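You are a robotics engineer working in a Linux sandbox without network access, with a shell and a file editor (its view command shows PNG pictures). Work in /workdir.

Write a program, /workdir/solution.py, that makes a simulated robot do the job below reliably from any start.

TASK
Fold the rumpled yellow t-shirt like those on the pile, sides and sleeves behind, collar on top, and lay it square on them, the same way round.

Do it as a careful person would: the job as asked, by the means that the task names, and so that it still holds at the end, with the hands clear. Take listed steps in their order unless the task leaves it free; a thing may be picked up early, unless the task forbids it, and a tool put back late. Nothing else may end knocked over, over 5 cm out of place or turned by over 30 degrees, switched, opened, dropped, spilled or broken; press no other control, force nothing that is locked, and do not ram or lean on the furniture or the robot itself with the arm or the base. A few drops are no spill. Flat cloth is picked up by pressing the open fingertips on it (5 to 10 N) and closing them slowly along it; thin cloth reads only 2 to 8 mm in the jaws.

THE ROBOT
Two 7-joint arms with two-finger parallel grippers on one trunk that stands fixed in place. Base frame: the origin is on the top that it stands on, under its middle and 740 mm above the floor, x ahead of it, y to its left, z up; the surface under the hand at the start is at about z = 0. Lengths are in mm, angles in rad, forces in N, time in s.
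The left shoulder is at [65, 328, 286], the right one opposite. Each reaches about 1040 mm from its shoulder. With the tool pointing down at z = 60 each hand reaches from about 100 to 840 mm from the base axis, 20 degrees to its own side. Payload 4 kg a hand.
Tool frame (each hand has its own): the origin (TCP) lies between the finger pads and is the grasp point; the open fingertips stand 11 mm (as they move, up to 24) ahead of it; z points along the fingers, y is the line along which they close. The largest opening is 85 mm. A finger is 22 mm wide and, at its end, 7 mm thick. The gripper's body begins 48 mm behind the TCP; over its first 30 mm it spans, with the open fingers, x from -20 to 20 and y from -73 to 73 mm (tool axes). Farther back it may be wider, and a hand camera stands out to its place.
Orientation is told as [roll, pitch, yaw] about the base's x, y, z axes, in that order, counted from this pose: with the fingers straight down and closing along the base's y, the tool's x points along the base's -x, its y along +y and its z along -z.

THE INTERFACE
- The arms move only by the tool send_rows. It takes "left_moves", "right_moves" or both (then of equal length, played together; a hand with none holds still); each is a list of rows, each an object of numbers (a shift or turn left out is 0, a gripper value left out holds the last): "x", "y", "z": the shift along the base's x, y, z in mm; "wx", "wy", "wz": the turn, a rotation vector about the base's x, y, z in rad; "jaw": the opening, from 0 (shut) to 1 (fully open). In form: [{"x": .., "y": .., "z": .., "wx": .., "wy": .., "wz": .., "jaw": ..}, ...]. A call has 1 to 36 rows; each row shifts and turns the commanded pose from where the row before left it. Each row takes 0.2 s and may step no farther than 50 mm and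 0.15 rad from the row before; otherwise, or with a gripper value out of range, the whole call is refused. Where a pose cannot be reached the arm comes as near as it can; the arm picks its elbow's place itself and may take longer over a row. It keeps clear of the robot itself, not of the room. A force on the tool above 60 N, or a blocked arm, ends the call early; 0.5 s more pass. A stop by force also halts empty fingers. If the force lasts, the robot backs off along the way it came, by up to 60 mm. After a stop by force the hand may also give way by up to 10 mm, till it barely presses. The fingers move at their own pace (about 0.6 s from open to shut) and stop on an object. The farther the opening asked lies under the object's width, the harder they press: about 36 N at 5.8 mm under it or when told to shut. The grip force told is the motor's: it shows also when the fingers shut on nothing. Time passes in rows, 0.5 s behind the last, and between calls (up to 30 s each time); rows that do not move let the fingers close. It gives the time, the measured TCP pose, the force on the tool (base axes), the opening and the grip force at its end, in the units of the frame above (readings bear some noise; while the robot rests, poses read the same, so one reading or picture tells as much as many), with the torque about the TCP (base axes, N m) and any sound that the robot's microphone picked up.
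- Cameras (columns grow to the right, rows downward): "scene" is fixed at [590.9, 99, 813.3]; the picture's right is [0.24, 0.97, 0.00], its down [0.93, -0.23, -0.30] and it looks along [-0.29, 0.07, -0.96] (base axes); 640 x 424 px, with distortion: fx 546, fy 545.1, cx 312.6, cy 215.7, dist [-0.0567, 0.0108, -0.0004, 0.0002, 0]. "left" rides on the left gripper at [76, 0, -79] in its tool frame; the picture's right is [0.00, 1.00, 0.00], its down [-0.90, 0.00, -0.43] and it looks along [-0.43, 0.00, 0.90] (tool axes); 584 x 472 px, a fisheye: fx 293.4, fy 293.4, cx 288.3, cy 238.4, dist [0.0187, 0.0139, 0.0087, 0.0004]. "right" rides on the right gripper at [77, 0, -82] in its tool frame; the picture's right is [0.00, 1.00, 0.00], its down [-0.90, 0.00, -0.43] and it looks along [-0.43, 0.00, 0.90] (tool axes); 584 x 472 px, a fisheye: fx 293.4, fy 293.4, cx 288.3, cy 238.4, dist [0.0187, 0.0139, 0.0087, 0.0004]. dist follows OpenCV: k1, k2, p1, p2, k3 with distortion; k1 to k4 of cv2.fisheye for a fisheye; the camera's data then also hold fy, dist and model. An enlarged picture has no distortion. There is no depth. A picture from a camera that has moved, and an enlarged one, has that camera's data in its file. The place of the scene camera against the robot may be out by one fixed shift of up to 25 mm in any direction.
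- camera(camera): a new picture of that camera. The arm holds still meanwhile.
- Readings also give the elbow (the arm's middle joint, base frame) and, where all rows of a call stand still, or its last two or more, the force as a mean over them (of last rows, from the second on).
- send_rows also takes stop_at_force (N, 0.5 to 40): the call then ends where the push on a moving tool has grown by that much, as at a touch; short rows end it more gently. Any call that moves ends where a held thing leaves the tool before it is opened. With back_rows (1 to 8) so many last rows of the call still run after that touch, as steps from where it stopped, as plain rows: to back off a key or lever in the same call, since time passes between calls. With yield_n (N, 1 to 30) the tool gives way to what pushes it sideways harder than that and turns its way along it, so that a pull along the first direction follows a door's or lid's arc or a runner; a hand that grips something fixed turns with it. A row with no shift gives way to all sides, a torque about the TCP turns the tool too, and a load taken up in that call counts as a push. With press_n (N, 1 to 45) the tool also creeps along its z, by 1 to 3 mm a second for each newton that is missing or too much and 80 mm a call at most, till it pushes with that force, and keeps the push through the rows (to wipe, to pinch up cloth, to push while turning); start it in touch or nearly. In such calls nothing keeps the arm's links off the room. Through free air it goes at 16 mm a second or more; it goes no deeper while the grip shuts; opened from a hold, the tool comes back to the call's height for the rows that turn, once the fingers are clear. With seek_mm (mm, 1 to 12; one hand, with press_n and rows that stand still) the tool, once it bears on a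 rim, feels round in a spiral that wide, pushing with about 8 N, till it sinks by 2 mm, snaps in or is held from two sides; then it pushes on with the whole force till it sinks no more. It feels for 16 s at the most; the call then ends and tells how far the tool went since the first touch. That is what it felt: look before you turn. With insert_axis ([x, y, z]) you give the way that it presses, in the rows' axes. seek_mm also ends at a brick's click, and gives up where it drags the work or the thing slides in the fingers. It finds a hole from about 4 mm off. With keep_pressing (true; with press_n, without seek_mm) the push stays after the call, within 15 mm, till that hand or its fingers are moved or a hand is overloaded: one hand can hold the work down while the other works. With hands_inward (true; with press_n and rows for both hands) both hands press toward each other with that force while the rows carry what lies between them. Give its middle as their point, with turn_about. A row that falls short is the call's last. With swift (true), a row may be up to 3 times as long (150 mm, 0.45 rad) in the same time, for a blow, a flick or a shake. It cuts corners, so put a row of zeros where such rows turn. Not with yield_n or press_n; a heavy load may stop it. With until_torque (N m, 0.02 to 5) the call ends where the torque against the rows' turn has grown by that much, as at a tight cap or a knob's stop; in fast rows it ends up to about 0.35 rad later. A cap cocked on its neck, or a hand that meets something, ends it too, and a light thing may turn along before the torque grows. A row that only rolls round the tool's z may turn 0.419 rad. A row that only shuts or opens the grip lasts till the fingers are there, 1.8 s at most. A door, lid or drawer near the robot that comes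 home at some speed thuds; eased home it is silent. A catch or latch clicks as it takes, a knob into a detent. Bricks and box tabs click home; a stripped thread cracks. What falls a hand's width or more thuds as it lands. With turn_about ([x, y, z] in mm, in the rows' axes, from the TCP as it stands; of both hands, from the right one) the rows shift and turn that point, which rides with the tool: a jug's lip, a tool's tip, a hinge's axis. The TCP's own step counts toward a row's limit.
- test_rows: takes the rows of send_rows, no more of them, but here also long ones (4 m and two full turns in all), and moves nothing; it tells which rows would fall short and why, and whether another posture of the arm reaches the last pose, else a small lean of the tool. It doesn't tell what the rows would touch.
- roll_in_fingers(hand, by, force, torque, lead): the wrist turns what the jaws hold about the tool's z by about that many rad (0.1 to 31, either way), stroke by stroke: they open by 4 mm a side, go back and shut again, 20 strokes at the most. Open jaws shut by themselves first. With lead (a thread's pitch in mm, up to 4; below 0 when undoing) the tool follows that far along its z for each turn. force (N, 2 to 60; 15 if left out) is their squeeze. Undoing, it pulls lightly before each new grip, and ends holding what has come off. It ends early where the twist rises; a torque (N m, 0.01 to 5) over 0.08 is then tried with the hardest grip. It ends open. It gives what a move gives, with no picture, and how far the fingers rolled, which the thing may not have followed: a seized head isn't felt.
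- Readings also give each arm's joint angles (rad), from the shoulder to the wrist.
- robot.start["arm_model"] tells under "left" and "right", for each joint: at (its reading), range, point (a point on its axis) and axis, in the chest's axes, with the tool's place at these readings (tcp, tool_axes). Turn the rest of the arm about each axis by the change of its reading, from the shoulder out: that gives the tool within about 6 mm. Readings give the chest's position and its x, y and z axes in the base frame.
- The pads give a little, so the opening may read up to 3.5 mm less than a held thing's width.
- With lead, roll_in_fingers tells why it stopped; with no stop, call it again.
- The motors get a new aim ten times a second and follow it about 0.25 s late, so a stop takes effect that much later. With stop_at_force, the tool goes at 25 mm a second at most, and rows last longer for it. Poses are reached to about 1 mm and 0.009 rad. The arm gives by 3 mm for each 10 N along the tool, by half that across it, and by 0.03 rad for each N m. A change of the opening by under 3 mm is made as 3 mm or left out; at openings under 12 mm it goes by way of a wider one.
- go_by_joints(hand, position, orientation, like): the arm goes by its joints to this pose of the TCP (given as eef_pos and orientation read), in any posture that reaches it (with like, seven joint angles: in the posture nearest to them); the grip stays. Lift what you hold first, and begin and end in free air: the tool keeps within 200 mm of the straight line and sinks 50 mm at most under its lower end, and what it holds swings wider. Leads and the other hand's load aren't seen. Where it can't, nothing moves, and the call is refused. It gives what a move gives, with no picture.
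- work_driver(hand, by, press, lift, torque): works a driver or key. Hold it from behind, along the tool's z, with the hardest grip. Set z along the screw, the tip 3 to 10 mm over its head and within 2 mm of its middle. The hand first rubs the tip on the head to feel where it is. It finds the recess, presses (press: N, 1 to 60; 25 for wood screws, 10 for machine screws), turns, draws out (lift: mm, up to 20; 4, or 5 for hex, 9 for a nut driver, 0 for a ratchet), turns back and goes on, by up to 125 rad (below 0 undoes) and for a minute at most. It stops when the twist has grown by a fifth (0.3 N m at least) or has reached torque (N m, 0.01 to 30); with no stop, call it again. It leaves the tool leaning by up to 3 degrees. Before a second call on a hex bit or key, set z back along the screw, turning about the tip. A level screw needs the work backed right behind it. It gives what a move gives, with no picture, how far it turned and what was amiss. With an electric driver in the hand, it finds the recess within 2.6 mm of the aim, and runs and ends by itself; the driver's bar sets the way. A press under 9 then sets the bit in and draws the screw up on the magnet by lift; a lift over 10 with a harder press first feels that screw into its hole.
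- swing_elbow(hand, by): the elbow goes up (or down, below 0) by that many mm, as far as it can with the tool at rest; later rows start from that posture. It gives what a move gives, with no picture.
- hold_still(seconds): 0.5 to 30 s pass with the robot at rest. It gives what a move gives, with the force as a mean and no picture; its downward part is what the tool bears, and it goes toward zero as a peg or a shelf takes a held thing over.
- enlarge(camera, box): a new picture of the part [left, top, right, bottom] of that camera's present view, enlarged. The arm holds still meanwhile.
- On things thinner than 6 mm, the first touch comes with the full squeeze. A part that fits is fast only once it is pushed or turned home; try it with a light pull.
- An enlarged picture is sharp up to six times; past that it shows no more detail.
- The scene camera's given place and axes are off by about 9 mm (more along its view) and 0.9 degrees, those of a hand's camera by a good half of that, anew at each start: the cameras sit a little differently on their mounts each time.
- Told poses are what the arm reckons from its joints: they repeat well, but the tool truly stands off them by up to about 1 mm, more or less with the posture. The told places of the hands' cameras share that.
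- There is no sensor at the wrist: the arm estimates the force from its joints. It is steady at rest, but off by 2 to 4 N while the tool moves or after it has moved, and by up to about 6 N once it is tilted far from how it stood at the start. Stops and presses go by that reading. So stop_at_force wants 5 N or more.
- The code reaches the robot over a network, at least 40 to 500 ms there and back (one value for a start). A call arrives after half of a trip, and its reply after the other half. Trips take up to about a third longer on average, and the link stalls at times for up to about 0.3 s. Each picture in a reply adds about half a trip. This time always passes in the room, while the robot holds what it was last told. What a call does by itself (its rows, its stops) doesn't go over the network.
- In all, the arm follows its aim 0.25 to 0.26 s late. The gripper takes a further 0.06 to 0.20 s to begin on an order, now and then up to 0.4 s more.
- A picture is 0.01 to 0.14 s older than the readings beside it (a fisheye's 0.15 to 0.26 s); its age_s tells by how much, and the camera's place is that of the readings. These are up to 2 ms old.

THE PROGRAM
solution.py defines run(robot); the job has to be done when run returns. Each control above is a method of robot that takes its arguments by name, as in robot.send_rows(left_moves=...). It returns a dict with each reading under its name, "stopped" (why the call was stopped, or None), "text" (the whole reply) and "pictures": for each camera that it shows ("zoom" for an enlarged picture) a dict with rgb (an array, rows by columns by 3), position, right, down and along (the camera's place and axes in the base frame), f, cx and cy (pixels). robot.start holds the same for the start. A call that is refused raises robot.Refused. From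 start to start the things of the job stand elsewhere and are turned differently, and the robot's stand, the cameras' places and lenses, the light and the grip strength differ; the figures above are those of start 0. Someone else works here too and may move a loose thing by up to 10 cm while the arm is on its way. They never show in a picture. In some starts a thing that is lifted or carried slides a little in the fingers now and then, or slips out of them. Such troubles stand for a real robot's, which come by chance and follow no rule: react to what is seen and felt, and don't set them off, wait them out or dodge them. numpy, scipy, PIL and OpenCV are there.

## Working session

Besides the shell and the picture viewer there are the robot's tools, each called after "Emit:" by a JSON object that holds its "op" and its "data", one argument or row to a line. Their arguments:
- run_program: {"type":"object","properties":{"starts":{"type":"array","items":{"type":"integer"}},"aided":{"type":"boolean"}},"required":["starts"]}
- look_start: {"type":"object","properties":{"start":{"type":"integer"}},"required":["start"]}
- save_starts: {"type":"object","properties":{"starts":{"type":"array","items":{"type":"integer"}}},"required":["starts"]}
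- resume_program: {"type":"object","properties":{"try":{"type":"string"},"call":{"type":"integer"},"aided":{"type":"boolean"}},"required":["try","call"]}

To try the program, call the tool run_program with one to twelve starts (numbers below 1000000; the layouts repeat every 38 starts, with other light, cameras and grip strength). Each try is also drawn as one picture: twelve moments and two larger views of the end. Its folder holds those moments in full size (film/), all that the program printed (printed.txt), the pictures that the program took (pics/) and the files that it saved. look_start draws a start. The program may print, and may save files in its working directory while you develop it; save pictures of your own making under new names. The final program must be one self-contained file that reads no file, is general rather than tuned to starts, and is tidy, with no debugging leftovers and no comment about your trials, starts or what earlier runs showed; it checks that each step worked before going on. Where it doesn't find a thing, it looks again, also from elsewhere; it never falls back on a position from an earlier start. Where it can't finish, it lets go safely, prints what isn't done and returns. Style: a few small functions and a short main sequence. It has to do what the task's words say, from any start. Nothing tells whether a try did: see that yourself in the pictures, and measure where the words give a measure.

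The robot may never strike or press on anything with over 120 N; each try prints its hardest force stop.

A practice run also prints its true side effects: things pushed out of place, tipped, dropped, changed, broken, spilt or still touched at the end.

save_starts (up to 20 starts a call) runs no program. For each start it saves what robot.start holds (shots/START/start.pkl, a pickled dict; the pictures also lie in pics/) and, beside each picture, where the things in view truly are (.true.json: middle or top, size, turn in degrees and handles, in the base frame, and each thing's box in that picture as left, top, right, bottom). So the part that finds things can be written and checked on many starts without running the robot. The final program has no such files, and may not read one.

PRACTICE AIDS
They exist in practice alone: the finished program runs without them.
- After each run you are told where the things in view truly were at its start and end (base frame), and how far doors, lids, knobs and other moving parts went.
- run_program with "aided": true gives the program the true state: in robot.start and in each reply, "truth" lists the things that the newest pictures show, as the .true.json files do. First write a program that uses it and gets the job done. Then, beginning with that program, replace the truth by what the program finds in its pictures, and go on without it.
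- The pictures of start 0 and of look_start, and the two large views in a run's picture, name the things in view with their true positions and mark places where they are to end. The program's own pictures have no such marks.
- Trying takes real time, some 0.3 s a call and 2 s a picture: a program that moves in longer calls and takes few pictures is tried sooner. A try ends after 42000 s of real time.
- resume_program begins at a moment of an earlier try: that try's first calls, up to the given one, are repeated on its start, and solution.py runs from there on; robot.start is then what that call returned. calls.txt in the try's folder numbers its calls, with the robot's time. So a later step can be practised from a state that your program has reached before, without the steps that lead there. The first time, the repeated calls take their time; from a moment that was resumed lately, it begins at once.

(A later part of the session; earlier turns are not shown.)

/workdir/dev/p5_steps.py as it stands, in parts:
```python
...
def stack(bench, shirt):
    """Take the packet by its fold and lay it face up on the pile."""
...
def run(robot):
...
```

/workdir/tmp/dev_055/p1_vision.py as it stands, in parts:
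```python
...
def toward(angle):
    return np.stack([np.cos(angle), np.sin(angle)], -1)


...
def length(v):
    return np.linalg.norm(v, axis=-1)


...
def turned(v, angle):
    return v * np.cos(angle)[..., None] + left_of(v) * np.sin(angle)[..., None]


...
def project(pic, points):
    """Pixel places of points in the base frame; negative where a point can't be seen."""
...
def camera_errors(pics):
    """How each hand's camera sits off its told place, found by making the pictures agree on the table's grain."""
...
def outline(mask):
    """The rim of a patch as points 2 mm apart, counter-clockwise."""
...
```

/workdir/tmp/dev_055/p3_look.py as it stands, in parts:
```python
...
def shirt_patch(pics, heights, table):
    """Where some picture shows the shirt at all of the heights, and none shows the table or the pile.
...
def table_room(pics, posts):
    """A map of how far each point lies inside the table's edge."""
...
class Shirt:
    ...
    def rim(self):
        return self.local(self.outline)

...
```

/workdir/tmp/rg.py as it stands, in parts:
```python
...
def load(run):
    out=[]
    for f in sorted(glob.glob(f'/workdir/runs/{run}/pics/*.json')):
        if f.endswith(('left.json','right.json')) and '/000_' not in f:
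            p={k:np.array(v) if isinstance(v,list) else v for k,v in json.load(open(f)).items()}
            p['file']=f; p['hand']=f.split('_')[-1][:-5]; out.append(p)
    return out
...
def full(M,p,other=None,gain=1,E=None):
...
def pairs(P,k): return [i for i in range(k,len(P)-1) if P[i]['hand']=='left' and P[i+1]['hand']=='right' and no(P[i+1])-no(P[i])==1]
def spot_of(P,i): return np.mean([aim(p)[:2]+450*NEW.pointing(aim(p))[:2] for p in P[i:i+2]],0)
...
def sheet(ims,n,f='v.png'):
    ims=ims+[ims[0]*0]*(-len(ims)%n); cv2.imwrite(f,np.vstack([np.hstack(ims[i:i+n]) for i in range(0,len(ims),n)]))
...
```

View /workdir/tmp/v.png

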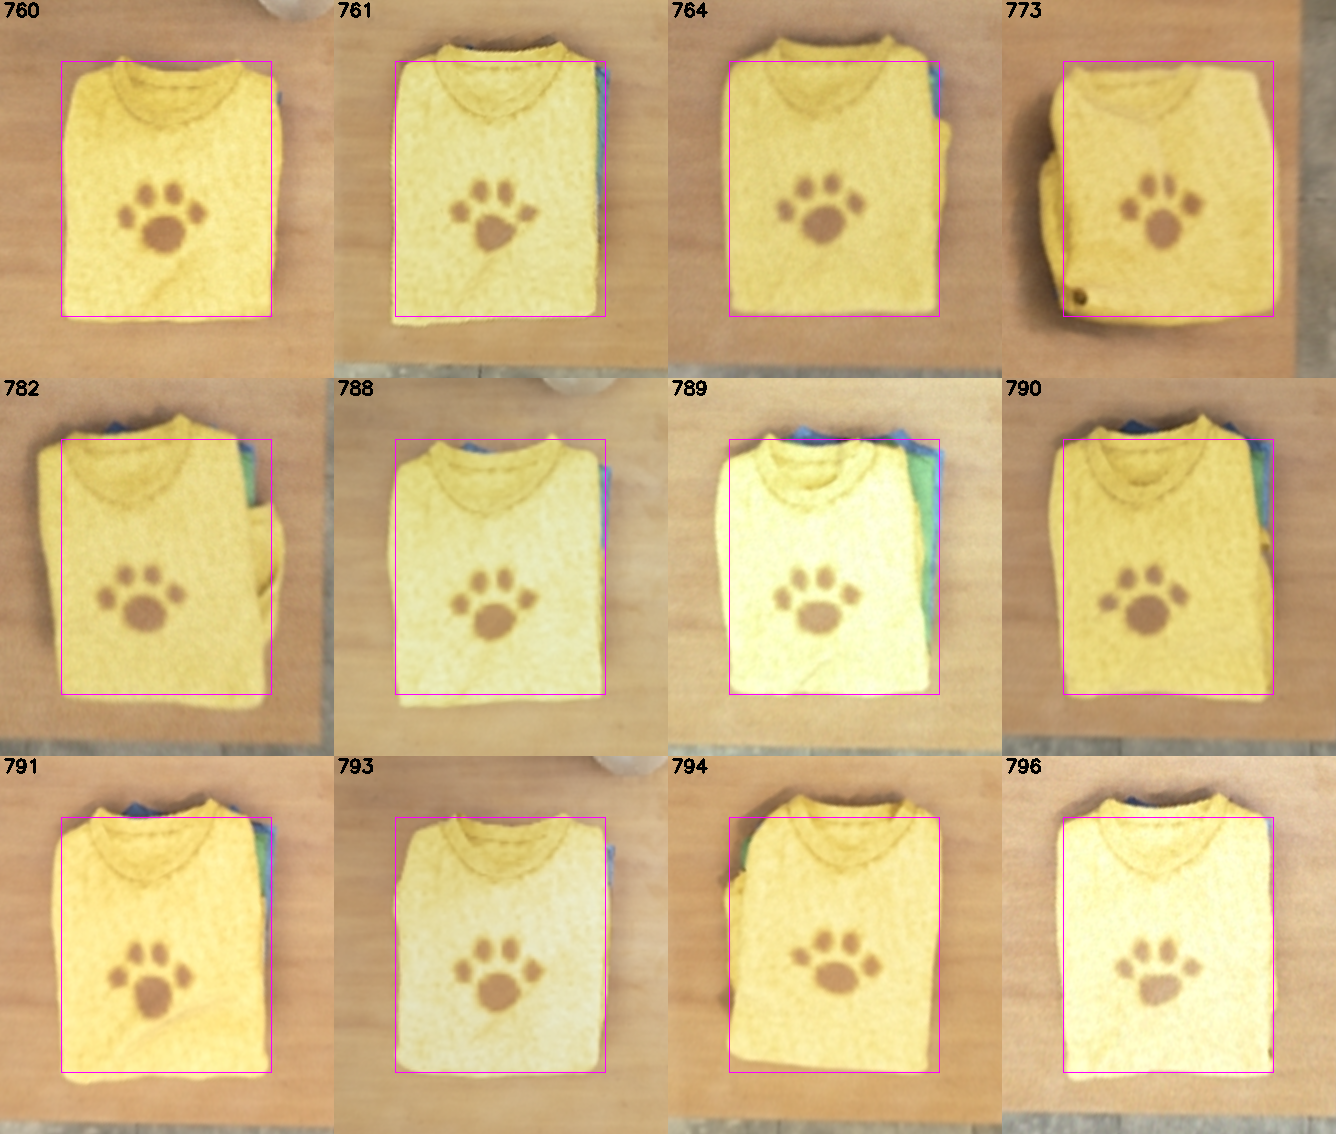

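```bash
cd /workdir; sed -n '260,420p' dev/p2_motion.py; cd tmp; ls ../runs | sed 's/_start.*//' | uniq -c | tail -22 | tr '\n' ' '; echo; python3 shear.py 053 051 050 048 047 046 045 2>&1 | tail -50
```

```text
    if len(paths) == 2:
        gaps = length(spines['left'][..., :, None, :] - spines['right'][..., None, :, :]).min(-1)
        apart = length(paths['left'][..., :2] - paths['right'][..., :2])[..., None]
        for wanted, scale in ((175, 14), (260, 90)):
            cost += excess((np.clip(apart - 5, 125, wanted) - gaps).max((-1, -2)), scale)
    return paths, cost


def ways(arms, track):
    """Both ways to share a track's grips out among the hands. A track holds aims by station and by grip."""
    return [fitted(arms, {h: track[..., i, :] for i, h in enumerate(hands[:track.shape[-2]])})
            for hands in (HANDS, HANDS[::-1])]


def awkward(arms, track):
    return np.minimum(*(cost for _, cost in ways(arms, track)))


def parted(arms, paths):
    """The paths, with two hands leant apart where their wrists would come too near each other."""
    wrists = np.array([arms.arm[h].elbow_and_wrist(path)[1] for h, path in paths.items()])
    for (hand, path), gap in zip(paths.items(), wrists[::-1] - wrists):
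        path[:, 4:6] += unit(gap[:, :2]) * np.maximum(WRIST_GAP - length(gap), 0)[:, None] / (2 * arms.arm[hand].hand)
    return paths


def easiest(arms, track):
    return parted(arms, min(ways(arms, track), key=lambda way: way[1])[0])


def placed(track, place):
    """A track given in a frame of its own, in the base frame. A place is x, y and a heading, or an array of them."""
    place = place[..., None, None, :]
    return pose(turned(track[..., :2], place[..., 2]) + place[..., :2], track[..., 2], track[..., 3] + place[..., 2],
                turned(track[..., 4:6], place[..., 2]))


def ahead(place, distance, turn=0.0):
    """The place that lies that far along a place's x, turned by an angle."""
    return np.concatenate([place[..., :2] + toward(place[..., 2]) * distance, place[..., 2:] + turn], -1)


def folding(grips, ends, outs, land, stations=7):
    """A track that takes each grip, pinched along its outward direction, over in an arch to its end."""
    way = ends - grips
    t = np.linspace(0, 1, stations)[:, None]
    z = PINCH_HEIGHT + (land - PINCH_HEIGHT) * t + 0.375 * length(way) * np.sin(np.pi * t)
    return pose(grips + way * (1 - np.cos(np.pi * t[..., None])) / 2, z, heading(outs) + np.pi / 2,
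                -0.4 * t[..., None] * unit(way))


def carrying(grips, outs, start, end, lay):
    """A track that lifts cloth by grips fixed in a frame, takes the frame from start to end and lays the cloth down
    behind it. lay tells for the last stations how far short of the end they are, their height and their backward lean."""
    start, end = np.broadcast_arrays(start, end)
    end = np.concatenate([end[..., :2], start[..., 2:] + wrap(end[..., 2:] - start[..., 2:])], -1)
    back, z, lean = np.transpose(lay)
    z, lean = np.r_[PINCH_HEIGHT, [z[0] + 15] * 3, z], np.r_[np.array([0, 0, 1 / 3, 2 / 3]) * lean[0], lean]
    places = np.stack([ahead(end, -distance) for distance in back], -2)
    places = np.concatenate([between(start, places[..., 0, :], [0, 0, 1 / 3, 2 / 3]), places], -2)
    held = pose(grips, z[:, None], heading(outs) + np.pi / 2, lean[:, None, None] * [-1, 0])
    return placed(held[:, None], places)[..., 0, :, :]


def shirt_lay(hang, run, lean, spare=0):
    """The stations that lay down cloth of a hanging length, or longer by spare, while the hands go on by run."""
    return [[run + 30 + spare, hang + 6 + spare, 0], [run - 10, hang - 39, 0.2 * lean],
            [run / 2, hang - run / 2 - 9, 0.6 * lean], [30, hang - run + 21, lean], [0, 8, lean]]


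def packet_lay(hang, floor, lean=0.6):
    """The stations that set the hanging packet's collar on a floor and lower the rest in a bow."""
    return [[hang + 24, floor + hang + 30, lean], [hang + 2, floor + hang - 2, lean],
            [0.6 * hang, floor + 0.6 * hang + 28, lean], [28, floor + 48, lean], [0, floor + 24, lean]]
      1 027       1 028       1 029      12 030      12 031       1 032      12 033      12 034      12 037      12 038       1 039       1 040       1 041       1 042      12 043      12 049      12 051      12 052      12 053       1 054      12 055      12 056 
053   48 L10 table hem   -9 neck  -10 mid   -3 | pile hem  -21 neck  -11 mid    1 | shear   -1 ->   11 | aside -0.8 carry -0.04 225.69 191.05
053   86 L10 table hem   -2 neck   -5 mid   -4 | pile hem   -3 neck    5 mid    2 | shear   -2 ->    9 | aside -0.81 carry -0.02 222.93 189.77
053  580 L10 table hem    0 neck   -5 mid   -2 | pile hem   -2 neck   -1 mid    1 | shear   -5 ->    1 | aside -0.81 carry -0.05 225.22 179.66
053   50 L12 table hem    5 neck    4 mid   -3 | pile hem  -14 neck    1 mid   -1 | shear   -1 ->   15 | aside -0.73 carry 0.09 236.69 193.42
053   88 L12 table hem    5 neck   -2 mid    2 | pile hem  -11 neck   15 mid    8 | shear   -7 ->   25 | aside -0.72 carry -0.04 227.66 182.53
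053  582 L12 table hem    5 neck    0 mid   -1 | pile hem   -4 neck   -2 mid    3 | shear   -4 ->    2 | aside -0.72 carry 0.0 227.47 185.37
051   13 L13 table hem    0 neck    3 mid   -1 | pile hem    2 neck  -12 mid   -2 | shear    3 ->  -14 | aside -0.88 carry -0.0 225.66 178.75
051   51 L13 table hem   -8 neck   -6 mid   -5 | pile hem   15 neck   37 mid   11 | shear    1 ->   22 | aside -0.87 carry -0.06 229.81 196.45
051   89 L13 table hem   -4 neck    2 mid    2 | pile hem   -7 neck  -15 mid    2 | shear    7 ->   -8 | aside -0.88 carry -0.03 229.37 184.26
051  127 L13 table hem  -19 neck   -4 mid   -1 | pile hem   -3 neck    2 mid    5 | shear   15 ->    5 | aside -0.87 carry -0.06 224.82 179.3
051  165 L13 table hem   -7 neck   -4 mid   -3 | pile hem   -4 neck  -20 mid   -0 | shear    3 ->  -15 | aside -0.87 carry -0.0 222.69 185.75
051  203 L13 table hem   -1 neck   -1 mid    0 | pile hem    4 neck    1 mid    8 | shear    0 ->   -3 | aside -0.88 carry 0.08 229.2 185.54
051  241 L13 table hem   -2 neck    6 mid   -3 | pile hem    4 neck    6 mid    3 | shear    8 ->    2 | aside -0.88 carry -0.06 229.46 180.93
051  279 L13 table hem   -1 neck    2 mid    2 | pile hem    9 neck  -17 mid    1 | shear    3 ->  -26 | aside -0.87 carry -0.02 229.68 180.61
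051  317 L13 table hem   -5 neck   -3 mid   -0 | pile hem    8 neck    0 mid   10 | shear    1 ->   -8 | aside -0.87 carry -0.03 221.22 185.31
051  355 L13 table hem   -6 neck   -0 mid   -1 | pile hem    1 neck   -4 mid    2 | shear    6 ->   -6 | aside -0.87 carry -0.07 224.67 183.04
051  393 L13 table hem   -2 neck    3 mid    3 | pile hem  -11 neck  -23 mid   -3 | shear    4 ->  -12 | aside -0.88 carry 0.04 232.65 194.62
051  545 L13 table hem    6 neck   -7 mid   -0 | pile hem   15 neck   -5 mid    6 | shear  -13 ->  -20 | aside -0.87 carry -0.04 224.7 177.72
053  279 L13 table hem   11 neck    1 mid    3 | pile hem   16 neck   -7 mid    2 | shear   -9 ->  -22 | aside -0.88 carry 0.06 233.02 184.16
053   55 L17 table hem   -8 neck   -2 mid   -1 | pile hem   -3 neck   -9 mid   -2 | shear    6 ->   -7 | aside -0.32 carry -0.02 220.82 182.74
053   96 L20 table hem   -7 neck   -1 mid   -6 | pile hem   -1 neck    5 mid   -1 | shear    7 ->    7 | aside -0.06 carry 0.0 232.09 189.9
053  134 L20 table hem   -4 neck   -5 mid   -5 | pile hem   -6 neck    6 mid   -4 | shear   -1 ->   12 | aside -0.06 carry 0.01 239.45 191.71
053  438 L20 table hem  -23 neck    9 mid   -2 | pile hem  -18 neck   20 mid   -0 | shear   33 ->   39 | aside -0.06 carry -0.05 236.64 190.78
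053  325 L21 table hem    4 neck   -4 mid   -2 | pile hem  -10 neck  -18 mid   -3 | shear   -8 ->   -9 | aside -0.59 carry 0.0 232.67 188.47
```

View /workdir/runs/056_start782/film.png

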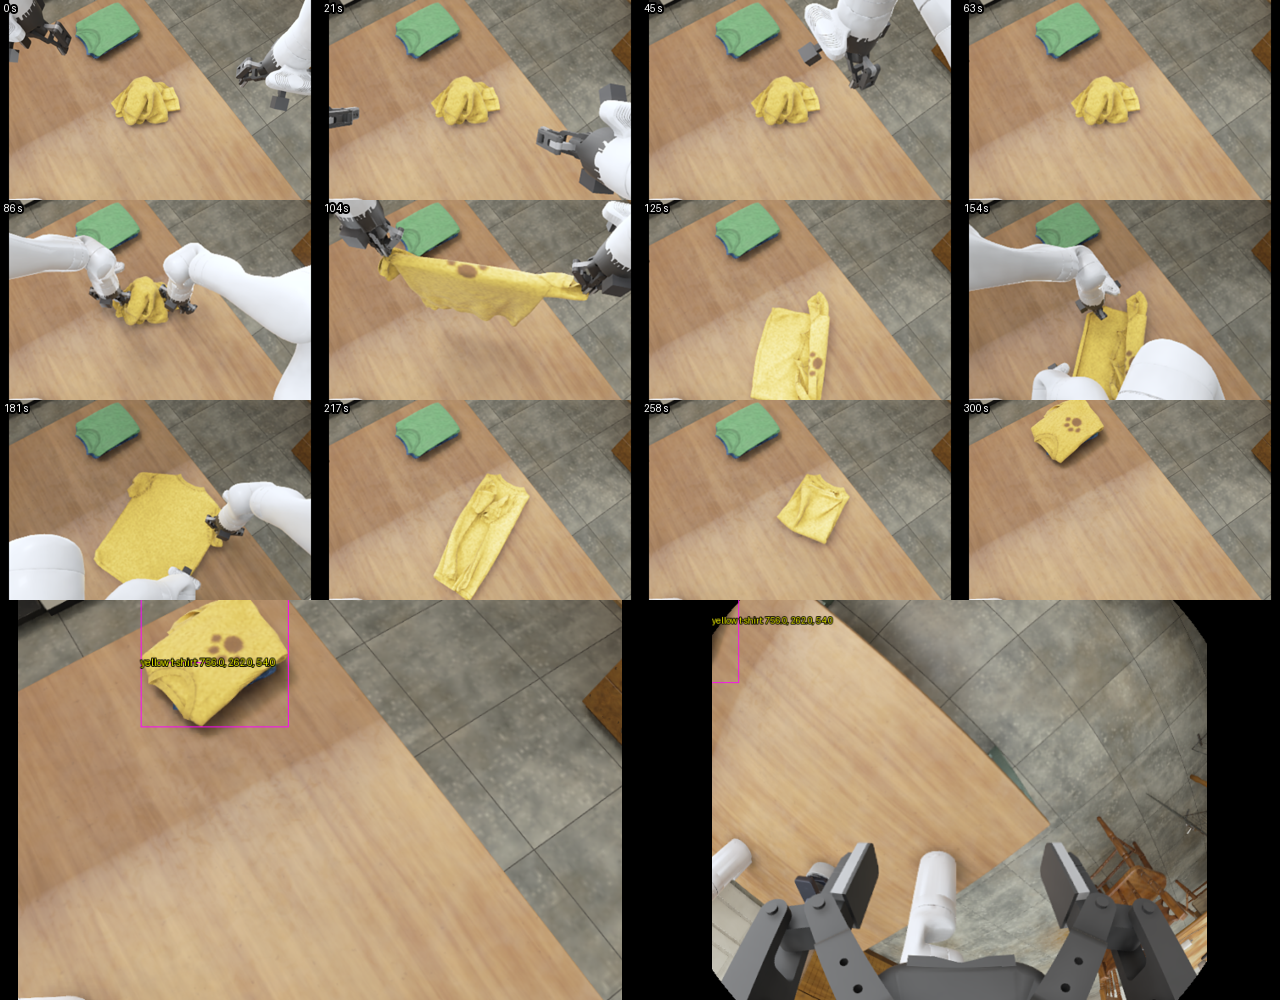

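```bash
cd /workdir; cat dev/p0_debug.py dev/mk.py; ls dev; cat dev/p6* 2>/dev/null
```

```text
import time as _time  #D
_T0 = _time.time(); _N = [0]; _E = [0]; CFG = {}  #D
def log(*a):  #D
    with open('log.txt', 'a') as f: print(*[np.round(x, 2).tolist() if isinstance(x, (np.ndarray, float)) else x for x in a], file=f)  #D
def show(name, pic, mask=None, marks=(), z=4):  #D
    im = from_above(pic, pic['rgb'], z, cv2.INTER_LINEAR)[..., ::-1].copy()  #D
    if mask is not None: cv2.drawContours(im, cv2.findContours(mask.astype('u1'), cv2.RETR_EXTERNAL, cv2.CHAIN_APPROX_NONE)[0], -1, (255, 0, 0), 1)  #D
    for m in marks: cv2.circle(im, tuple(int(v) for v in ((np.array(m)[:2] - ORIGIN) / CELL)[::-1]), 3, (0, 0, 255), -1)  #D
    c = np.argwhere(mask).mean(0).astype(int) if mask is not None and mask.any() else np.array([330, 400])  #D
    im = np.pad(im, ((160, 160), (160, 160), (0, 0)))[c[0]:c[0] + 320, c[1]:c[1] + 320][::-1, ::-1]  #D
    _N[0] += 1; cv2.imwrite(f'd{_N[0]:02d}_{name}.png', im)  #D
def truth(tag, r):  #D
    for t in r.get('truth', []):  #D
        log('   TRUE', tag, *[f'{k}={v}' for k, v in t.items() if k not in ('box', 'tilt')])  #D
def show_bench(b, pics):  #D
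    im = np.zeros((*SHAPE, 3), 'u1')  #D
    for p in pics[::-1]:  #D
        ok = from_above(p, p['labels'], 0) > 0; im[ok] = from_above(p, p['rgb'], 0, cv2.INTER_LINEAR)[ok][..., ::-1]  #D
    im[abs(b.room_map) < 3] = (0, 0, 255); im[abs(b.pile.distance(GRID)) < 2] = (255, 0, 255)  #D
    h = np.array([[0, 158], [262, 158], [270, 205], [385, 160], [428, 60], [412, 0.]]); h = turned(np.vstack([h, (h * [1, -1])[::-1]]), b.site[2]) + b.site[:2]  #D
    cv2.polylines(im, [((h - ORIGIN) / CELL)[:, ::-1].astype('i4')], True, (255, 0, 0), 2)  #D
    _N[0] += 1; cv2.imwrite(f'd{_N[0]:02d}_bench.png', im[60:700, 80:720][::-1, ::-1])  #D
def end_pictures(arms, pile):  #D
    pic = arms.picture('left'); u, v = project(pic, np.r_[pile.middle, pile.top][None]); r = pic['f'] * 170 / length(pic['position'] - np.r_[pile.middle, 50])  #D
    box = [int(max(0, u[0] - r)), int(max(0, v[0] - r)), int(min(583, u[0] + r)), int(min(471, v[0] + r))]  #D
    _E[0] += 1; cv2.imwrite(f'z_end{_E[0]}.png', arms.robot.enlarge(camera='left', box=box)['pictures']['zoom']['rgb'][..., ::-1])  #D
    out = unit(pile.middle - arms.arm['right'].foot); side = left_of(pile.up); side = side * np.sign(side @ out); d = unit(side + 0.4 * out)  #D
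    if arms.travel({'right': pose(pile.middle - 240 * d, 70, heading(d) + np.pi, 1.1 * d, 1)}):  #D
        pic = arms.picture('right'); u, v = project(pic, np.r_[pile.middle, pile.top][None]); r = pic['f'] * 160 / length(pic['position'] - np.r_[pile.middle, 50])  #D
        box = [int(max(0, u[0] - r)), int(max(0, v[0] - r * 0.55)), int(min(583, u[0] + r)), int(min(471, v[0] + r * 0.55))]  #D
        cv2.imwrite(f'z_side{_E[0]}.png', arms.robot.enlarge(camera='right', box=box)['pictures']['zoom']['rgb'][..., ::-1])  #D
    arms.travel({})  #D
VARIANTS = [{}]  #D
def configure(robot):  #D
    CFG.update(VARIANTS[variant(robot) % len(VARIANTS)]); log('cfg', CFG)  #D
def resumed(robot):  #D
    R = CFG['resume']; robot.start.update(R['start']); arms = Arms(robot)  #D
    for h in HANDS: arms.camera_error[h] = np.array(R[h])  #D
    b = Bench.__new__(Bench); b.arms = arms; b.room_map = np.full(SHAPE, 500.); b.pile = arms.pile = p = Pile.__new__(Pile)  #D
    p.middle = np.array(R['pile'][:2]); p.width, p.long, p.top = R['pile'][2:5]; p.up = toward(np.radians(R['pile'][5])); b.check_pile = lambda s: 0  #D
    s = Shirt.__new__(Shirt); s.arms = arms; s.place = np.array(R['half']) / [1, 1, 57.3]; s.see(s.point([320, 0]), 10); s.place = ahead(s.place, s.ends(0)[0])  #D
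    stack(b, s)  #D
    with suppress(Trouble): inspect(b, s)  #D
def probe(arms, tag, paths):  #D
    a, b = (arms.at(h)[:3] for h in paths); f = frame_between(np.array([a[:2], b[:2]])); r = arms.robot.camera(camera='scene'); _N[0] += 1  #D
    cv2.imwrite(f'p{_N[0]:02d}_{tag}.png', r['pictures']['scene']['rgb'][..., ::-1]); T = [t for t in r.get('truth', []) if 'yellow' in t['name']]  #D
    if CFG['probe'] > 1 and tag in ('over3', 'mid'): [cv2.imwrite(f'q{_N[0]:02d}_{tag}_{h}.png', arms.robot.camera(camera=h)['pictures'][h]['rgb'][..., ::-1]) for h in HANDS]  #D
    if not T: T = [t for t in arms.robot.camera(camera='left').get('truth', []) if 'yellow' in t['name']]  #D
    for t in T: log('probe', tag, 'hands z', a[2], b[2], *[[*turned(np.array(p[:2]) - f[:2], -f[2]).round().astype(int).tolist(), int(p[2])] for p in [*t['own_corners'], t['neck'], t['centre']]])  #D
def probed(bench, paths):  #D
    arms = bench.arms; probe(arms, 'pinched', paths)  #D
    for tag, i, j in (('lifted', 0, 2), ('over', 1, 5), ('touch', 4, 6), ('mid', 5, 7)):  #D
        follow(arms, {h: p[i:j] for h, p in paths.items()}, 30); probe(arms, tag, paths)  #D
        if tag == 'over': probe(arms, 'over2', paths); arms.robot.hold_still(seconds=1); probe(arms, 'over3', paths)  #D
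    return {h: p[6:] for h, p in paths.items()}  #D
import sys,pickle
# mk.py "{start: cfg, ...}"  -> solution.py with a debug lookup of settings by start
cfg=eval(sys.argv[1]) if len(sys.argv)>1 else {}
keys={}; common=eval(sys.argv[2]) if len(sys.argv)>2 else {}
for s,c in cfg.items():
    d=pickle.load(open(f'/workdir/shots/{s}/start.pkl','rb'))
    keys[round(float(d['pictures']['scene']['position'][0]*71+d['pictures']['scene']['position'][1]))]=c
assert len(keys)==len(cfg)
src=''.join(open('/workdir/dev/'+f).read() for f in ('p1_vision.py','p0_debug.py','p2_motion.py','p3_look.py','p4_plan.py','p5_steps.py'))
src+=f"\n\ndef configure(robot):\n    p=robot.start['pictures']['scene']['position']\n    CFG.update({common}); CFG.update({keys}.get(round(float(p[0]*71+p[1])),{{}})); log('cfg', CFG); globals().update({{k:v for k,v in CFG.items() if k.isupper()}})\n"
open('/workdir/solution.py','w').write(src)
callno.py
e10.py
e11.py
e12.py
e2.py
e3.py
e4.py
e5.py
e6.py
e7.py
e8.py
e9.py
ed.py
final.py
last.sh
lib0.py
mk.py
mont.py
old
p0_debug.py
p1_vision.py
p2_motion.py
p3_look.py
p4_plan.py
p5_steps.py
rs.py
rs438.py
x_far.py
```

```bash
cd /workdir; cat dev/p3_look.py; cat dev/rs438.py dev/rs.py; tail -32 runs/056_start782/calls.txt | tr '\n' ';'; ls runs/056_start782/pics | grep png | tail -22 | tr '\n' ' '
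```

```text
# ---------------------------------------------------------------- looking

LOOK_HEIGHT = 450
SURVEY = np.array([[400.0, 0], [700, 0], [480, 330], [480, -330]])


def look(arms, spot):
    """A picture from each hand, with both pointing at the table beside a spot."""
    spot = np.maximum(spot * max(1, 400 / length(spot)), [250, -330])
    forward = unit(sum(unit(spot - arm.foot) for arm in arms.arm.values()))
    tilt = np.arange(0, 0.9, 0.02)
    views = {}
    for hand, side in zip(HANDS, (130, -130)):
        target = spot + side * left_of(forward)
        out = unit(target - arms.arm[hand].foot)
        aims = pose(target - LOOK_HEIGHT * np.sin(tilt)[:, None] * out, LOOK_HEIGHT * np.cos(tilt),
                    np.pi + heading(forward), tilt[:, None] * out, 1)
        views[hand] = aims[np.argmin(arms.arm[hand].shortfall(aims))]
    arms.straighten()
    arms.travel(views)
    return [arms.picture(h) for h in HANDS]


def label_maps(pics, heights):
    return np.array([[from_above(pic, pic['labels'], z) for pic in pics] for z in np.atleast_1d(heights)])


def shirt_patch(pics, heights, table):
    """Where some picture shows the shirt at all of the heights, and none shows the table or the pile.
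    Glare on the table counts as the shirt where the pictures agree on it."""
    maps = label_maps(pics, heights)
    bright = np.array([[solid(np.isin(view, (GLARE, YELLOW))) for view in views] for views in maps])
    shown = (maps == YELLOW).all(0).any(0) | bright.all((0, 1)) & table
    return blob(shown & ~np.any((maps >= WOOD) & ~bright, (0, 1)))


def pile_patch(pics, z, table):
    maps = label_maps(pics, z)[0]
    return blob((maps == PILE).any(0) & (maps != WOOD).all(0) & table)


def find(arms, thing, spot, z):
    """Pictures from above the shirt or the pile and its patch; it is sought at the spot, then all over the table."""
    for spot in [spot, *SURVEY]:
        for _ in range(3):
            pics = look(arms, spot)
            mask = (shirt_patch if thing == 'shirt' else pile_patch)(pics, z, arms.table)
            if area(mask) < 4000:
                break
            if length(GRID[mask].mean(0) - spot) < 70:
                return pics, mask
            spot = GRID[mask].mean(0)
    raise Trouble(f'the {thing} is not to be seen')


def look_turned(arms, hand, spot):
    """Two pictures down on to the table near a spot, with the hand turned far to either side."""
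    foot = arms.arm[hand].foot
    eye = foot + unit(spot - foot) * np.clip(length(spot - foot), 330, 470)
    for yaw in heading(eye - foot) + np.pi + np.array([-1.5, 1.5]):
        arms.travel({hand: pose(eye + 76 * toward(yaw), 396, yaw, jaw=1)})
        yield arms.picture(hand)


def table_room(pics, posts):
    """A map of how far each point lies inside the table's edge."""
    maps = label_maps(pics, 0)[0]
    top = np.sum(maps >= WOOD, 0) > np.sum(maps == OTHER, 0)
    top = blob(cv2.morphologyEx(top.astype('u1'), cv2.MORPH_OPEN, np.ones((15, 15), 'u1')))
    cells = np.vstack([np.argwhere(top), (posts - [60, 0] - ORIGIN) / CELL])
    top = cv2.fillConvexPoly(np.zeros(SHAPE, 'u1'), cv2.convexHull(cells[:, ::-1].astype('i4')), 1)
    return CELL * (ndimage.distance_transform_edt(top) - ndimage.distance_transform_edt(1 - top))


class Pile:
    """The top shirt of the pile: its middle, size and height, and the direction in which its collar lies."""

    def __init__(self, arms, spot, z=30):
        pics, mask = find(arms, 'pile', spot, z)

        def share_shown(pic):
            return np.mean(from_above(pic, pic['labels'], z)[mask] == PILE)
        if min(map(share_shown, pics)) < 0.85:
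            pics = sorted(pics + look(arms, spot - [0, np.copysign(220, spot[1])]), key=share_shown)[-2:]
        tops = []
        for pic in pics:
            hue = hsv_of(pic)[0]
            usual = np.median(from_above(pic, hue, z)[mask])
            tops.append(((pic['labels'] == PILE) & (abs(hue - usual) < 35)).astype('u1'))
        heights = np.arange(20.0, 110, 4)
        pairs = [[(from_above(p, t, z) > 0) & arms.table for p, t in zip(pics, tops)] for z in heights]
        best = np.argmax([(a & b).sum() / max((a | b).sum(), 1) for a, b in pairs])
        points = GRID[blob(pairs[best][0] & pairs[best][1])]
        if len(points) * CELL ** 2 < 15000:
            raise Trouble('the pile is not clearly to be seen')
        middle, size, angle = cv2.minAreaRect(points.astype('f4'))
        axis = toward(np.radians(angle) + np.pi / 2 * (size[1] > size[0]))
        self.middle, self.width, self.long = np.array(middle), min(size) + 3 * CELL, max(size) + 4 * CELL
        along = (points - self.middle) @ axis
        self.up = axis * np.sign(np.sum(along < along.min() + 20) - np.sum(along > along.max() - 20))
        self.top = heights[best] + 8
        log('pile', self.middle, self.width, self.long, self.top, np.degrees(heading(self.up)))  #D

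    def distance(self, points):
        d = points - self.middle
        return np.maximum(abs(d @ self.up) - self.long / 2, abs(d @ left_of(self.up)) - self.width / 2)


class Shirt:
    """The shirt as last seen, in a frame at the middle of its hem: x toward the collar, y across."""

    def __init__(self, arms):
        self.arms, self.place = arms, np.zeros(3)
        self.see(SURVEY[0])

    def see(self, spot=None, z=4):
        self.pics, self.mask = find(self.arms, 'shirt', self.middle if spot is None else spot, z)
        self.middle, self.outline = GRID[self.mask].mean(0), outline(self.mask)
        name = __import__('inspect').stack()[1].function.strip('_'); show(name, self.pics[0], self.mask, z=np.mean(z)); truth(name, {'truth': [t for t in self.arms.seen.get('truth', []) if 'yellow' in t['name']]})  #D

    @property
    def rim(self):
        return self.local(self.outline)

    def local(self, points):
        return turned(points - self.place[:2], -self.place[2])

    def point(self, local):
        return self.place[:2] + turned(np.asarray(local, float), self.place[2])

    def edges(self, level):
        """The right and the left edge at that distance from the hem."""
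        cut = self.rim[abs(self.rim[:, 0] - level) < 4, 1]
        return np.array([cut.min(), cut.max()]) if len(cut) else np.zeros(2)

    def ends(self, across):
        """How far along the cloth begins and ends at that distance from its middle line."""
        cut = self.rim[abs(self.rim[:, 1] - across) < 8, 0]
        return np.array([cut.min(), cut.max()]) if len(cut) else np.zeros(2)

    def find_hem(self, width, room, depth=100):
        """Set the frame at the squarest end of about that width on the table; tells how well it fills a rectangle."""
        points, best = GRID[self.mask], 0
        for up in toward(np.radians(np.arange(0, 360, 1.5))):
            along, across = self.outline @ up, self.outline @ left_of(up)
            end = across[along < along.min() + depth]
            origin = up * along.min() + left_of(up) * (end.min() + end.max()) / 2
            fill = np.sum(points @ up < along.min() + depth) * CELL ** 2 / (depth * np.ptp(end))
            if abs(np.ptp(end) / width - 1) < 0.15 and room(origin) > 10 and fill > best:
                best, self.place = fill, np.r_[origin, heading(up)]
        log('hem', best, self.place * [1, 1, 57.3], self.edges(100), self.rim[:, 0].max())  #D
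        return best

    def align(self, levels, middles):
        """Set the frame's x on a line through the given middles, and its origin on the hem."""
        slope, offset = np.polyfit(levels, middles, 1)
        self.place = np.r_[self.point([0, offset]), self.place[2] + np.arctan(slope)]
        middle = self.rim[abs(self.rim[:, 1]) < 60, 0]
        if not len(middle):
            raise Trouble('the shirt no longer lies where it did')
        self.place = ahead(self.place, middle.min())

    def shows_print(self, z=4):
        """Whether the dark print on the chest, which marks the front, is to be seen."""
        chest = np.all(abs(self.local(GRID) - [270, 0]) < [90, 70], -1) & self.arms.table
        pic, labels = max(zip(self.pics, label_maps(self.pics, z)[0]), key=lambda view: np.sum(view[1][chest] == YELLOW))
        inside = ndimage.binary_erosion(ndimage.binary_closing(np.isin(labels, (GLARE, YELLOW)), iterations=12), iterations=2)
        green = from_above(pic, pic['rgb'][..., 1].astype('f4'), z, cv2.INTER_LINEAR)
        dark = chest & inside & np.isin(labels, (OTHER, WOOD)) & (green < 0.8 * np.median(green[self.mask]))
        log('print', float(area(dark)))  #D
        return area(dark) > 500
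import pickle,json,sys
d=pickle.load(open('/workdir/shots/20/start.pkl','rb'))
st=json.loads(json.dumps({k:d[k] for k in ('arm_model','chest position')},default=lambda a:a.tolist()))
src=''.join(open('/workdir/dev/'+f).read() for f in ('p1_vision.py','p0_debug.py','p2_motion.py','p3_look.py','p4_plan.py','p5_steps.py'))
src+=f'''

def run(robot):
    robot.start.update({st}); arms = Arms(robot); arms.jaw = dict.fromkeys(HANDS, 0.55)
    log(robot.start['text'])
    hover = {{h: arms.at(h) for h in HANDS}}; log(*hover.values())
    across = unit(hover['left'][:2] - hover['right'][:2]); out = left_of(across)
    for lean in (0, 0.07):
        def opened(share, lift=0):
            aims = {{}}
            for h, a in hover.items():
                c = left_of(toward(a[3])); s = 42 * 0.55 * (share - 1) * c * np.sign(c @ out)
                aims[h] = a + [*s, lift - 100, 0, *(-lean * arms.arm[h].side * across), 0.55 * (share - 1)]
            return aims
        log('=== lean', lean)
        if lean:
            arms.straighten(); arms.travel(opened(1, 100)); log(arms.now['text'])
        arms.move(opened(1)); log(arms.now['text'])
        cv2.imwrite(f'q_down{{lean}}.png', robot.camera(camera='scene')['pictures']['scene']['rgb'][..., ::-1])
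        arms.move(*map(opened, [1] * 5 + list(np.linspace(1, 0, 12)[1:])), press_n=7); log(arms.now['text'])
        let_go(arms, HANDS)
'''
open('/workdir/solution.py','w').write(src); compile(src,'s','exec')
import sys,pickle,re,json,numpy as np
# rs.py 037_start328 "dict(...)" -> solution.py that resumes at the carry
run=sys.argv[1]; cfg=eval(sys.argv[2]); L=open(f'/workdir/runs/{run}/log.txt').read().split('\n')
num=lambda k,i=0:[float(x) for x in re.findall(r'-?\d+\.?\d*',[l for l in L if l.startswith(k)][i])]
s=int(run.split('start')[1]); import os
d=pickle.load(open(f"/workdir/shots/{s if os.path.exists(f'/workdir/shots/{s}') else s%38}/start.pkl",'rb'))
st=json.loads(json.dumps({k:d[k] for k in ('arm_model','chest position')},default=lambda a:a.tolist()))
cfg['resume']=dict(start=st,left=num('calib')[1:7],right=num('calib')[7:13],pile=num('pile',1),half=num('half')[:3])
src=''.join(open('/workdir/dev/'+f).read() for f in ('p1_vision.py','p0_debug.py','p2_motion.py','p3_look.py','p4_plan.py','p5_steps.py','x_far.py'))
src+=f"\n\ndef configure(robot):\n    CFG.update({cfg}); log('cfg', {eval(sys.argv[2])})\n"
open('/workdir/solution.py','w').write(src)
88 217.5 s send_rows;89 219.7 s go_by_joints;90 221.9 s go_by_joints;91 224.1 s send_rows;92 224.2 s camera;93 224.4 s camera;94 229.9 s send_rows;95 231.3 s send_rows;96 235.1 s send_rows;97 238.4 s send_rows;98 241.0 s send_rows;99 242.4 s send_rows;100 248.0 s send_rows;101 251.2 s go_by_joints;102 258.1 s go_by_joints;103 260.4 s send_rows;104 260.5 s camera;105 260.7 s camera;106 264.1 s send_rows;107 264.2 s camera;108 264.4 s camera;109 271.9 s send_rows;110 273.1 s send_rows;111 276.1 s send_rows;112 284.1 s send_rows;113 285.1 s send_rows;114 287.1 s send_rows;115 288.4 s send_rows;116 295.7 s send_rows;117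 295.9 s camera;118 296.1 s camera;119 299.7 s send_rows;039_left.png 040_right.png 043_left.png 044_right.png 047_left.png 048_right.png 073_left.png 074_right.png 076_left.png 077_right.png 090_left.png 091_right.png 104_left.png 105_right.png 118_left.png 119_right.png 133_left.png 134_right.png 136_left.png 137_right.png 148_left.png 149_right.png 
```

```bash
cd /workdir/tmp; cat > before.py <<'E'
# the packet on the table (last look before the carry), from above
import sys; from rg import *
from multiprocessing import Pool
def one(run):
    M=NEW; P=load(run); k=next(i for i in range(len(P)) if P[i]['hand']==P[i+1]['hand']=='left')
    E=M.camera_errors([full(M,p) for p in P[k:k+4]]+[p for i in range(k+4,k+12,2) for p in two(M,P,i)])
    tab=M.table_room([p for i in range(k+4,k+12,2) for p in two(M,P,i,E=E)],POSTS)>0
    last=spot_of(P,len(P)-2); out=[]
    for i in [i for i in pairs(P,k+12) if M.length(spot_of(P,i)-last)>120][-2:]:
        pics=two(M,P,i,E=E); m=M.shirt_patch(pics,8,tab); rim=M.outline(m); (c,sz,a)=cv2.minAreaRect(rim.astype('f4')); a=np.radians(a+90*(sz[1]>sz[0]))
        if out and np.cos(a-a0)<0: a+=np.pi
        if out and (np.array(c)-c0)@M.toward(a)<0: a+=np.pi; out[0]=out[0][::-1,::-1].copy()
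        a0,c0=a,np.array(c); L=160 if out else 250; st=L/200
        g=np.stack(np.meshgrid(np.linspace(L,-L,400),np.arange(135,-135,-st),indexing='ij'),-1); W=np.dstack([M.turned(g,a)+c,np.full(g.shape[:2],12 if out else 6)])
        pic=min(pics,key=lambda q:q['rgb'].mean()); im=cv2.remap(pic['rgb'],*M.project(pic,W),cv2.INTER_CUBIC)[...,::-1].astype('f4')
        out.append(np.clip(im+2.5*(cv2.GaussianBlur(im,(0,0),1)-cv2.GaussianBlur(im,(0,0),8)),0,255).astype('u1'))
    im=np.hstack(out); cv2.putText(im,run[-3:],(3,16),0,.6,(0,0,0),2); return im
with Pool(2) as pool: sheet(pool.map(one,[f'{sys.argv[1]}_start{s}' for s in sys.argv[2:]]),3)
E
python3 before.py 056 782 789 773 790 794 764
```

```text
(no output)
```

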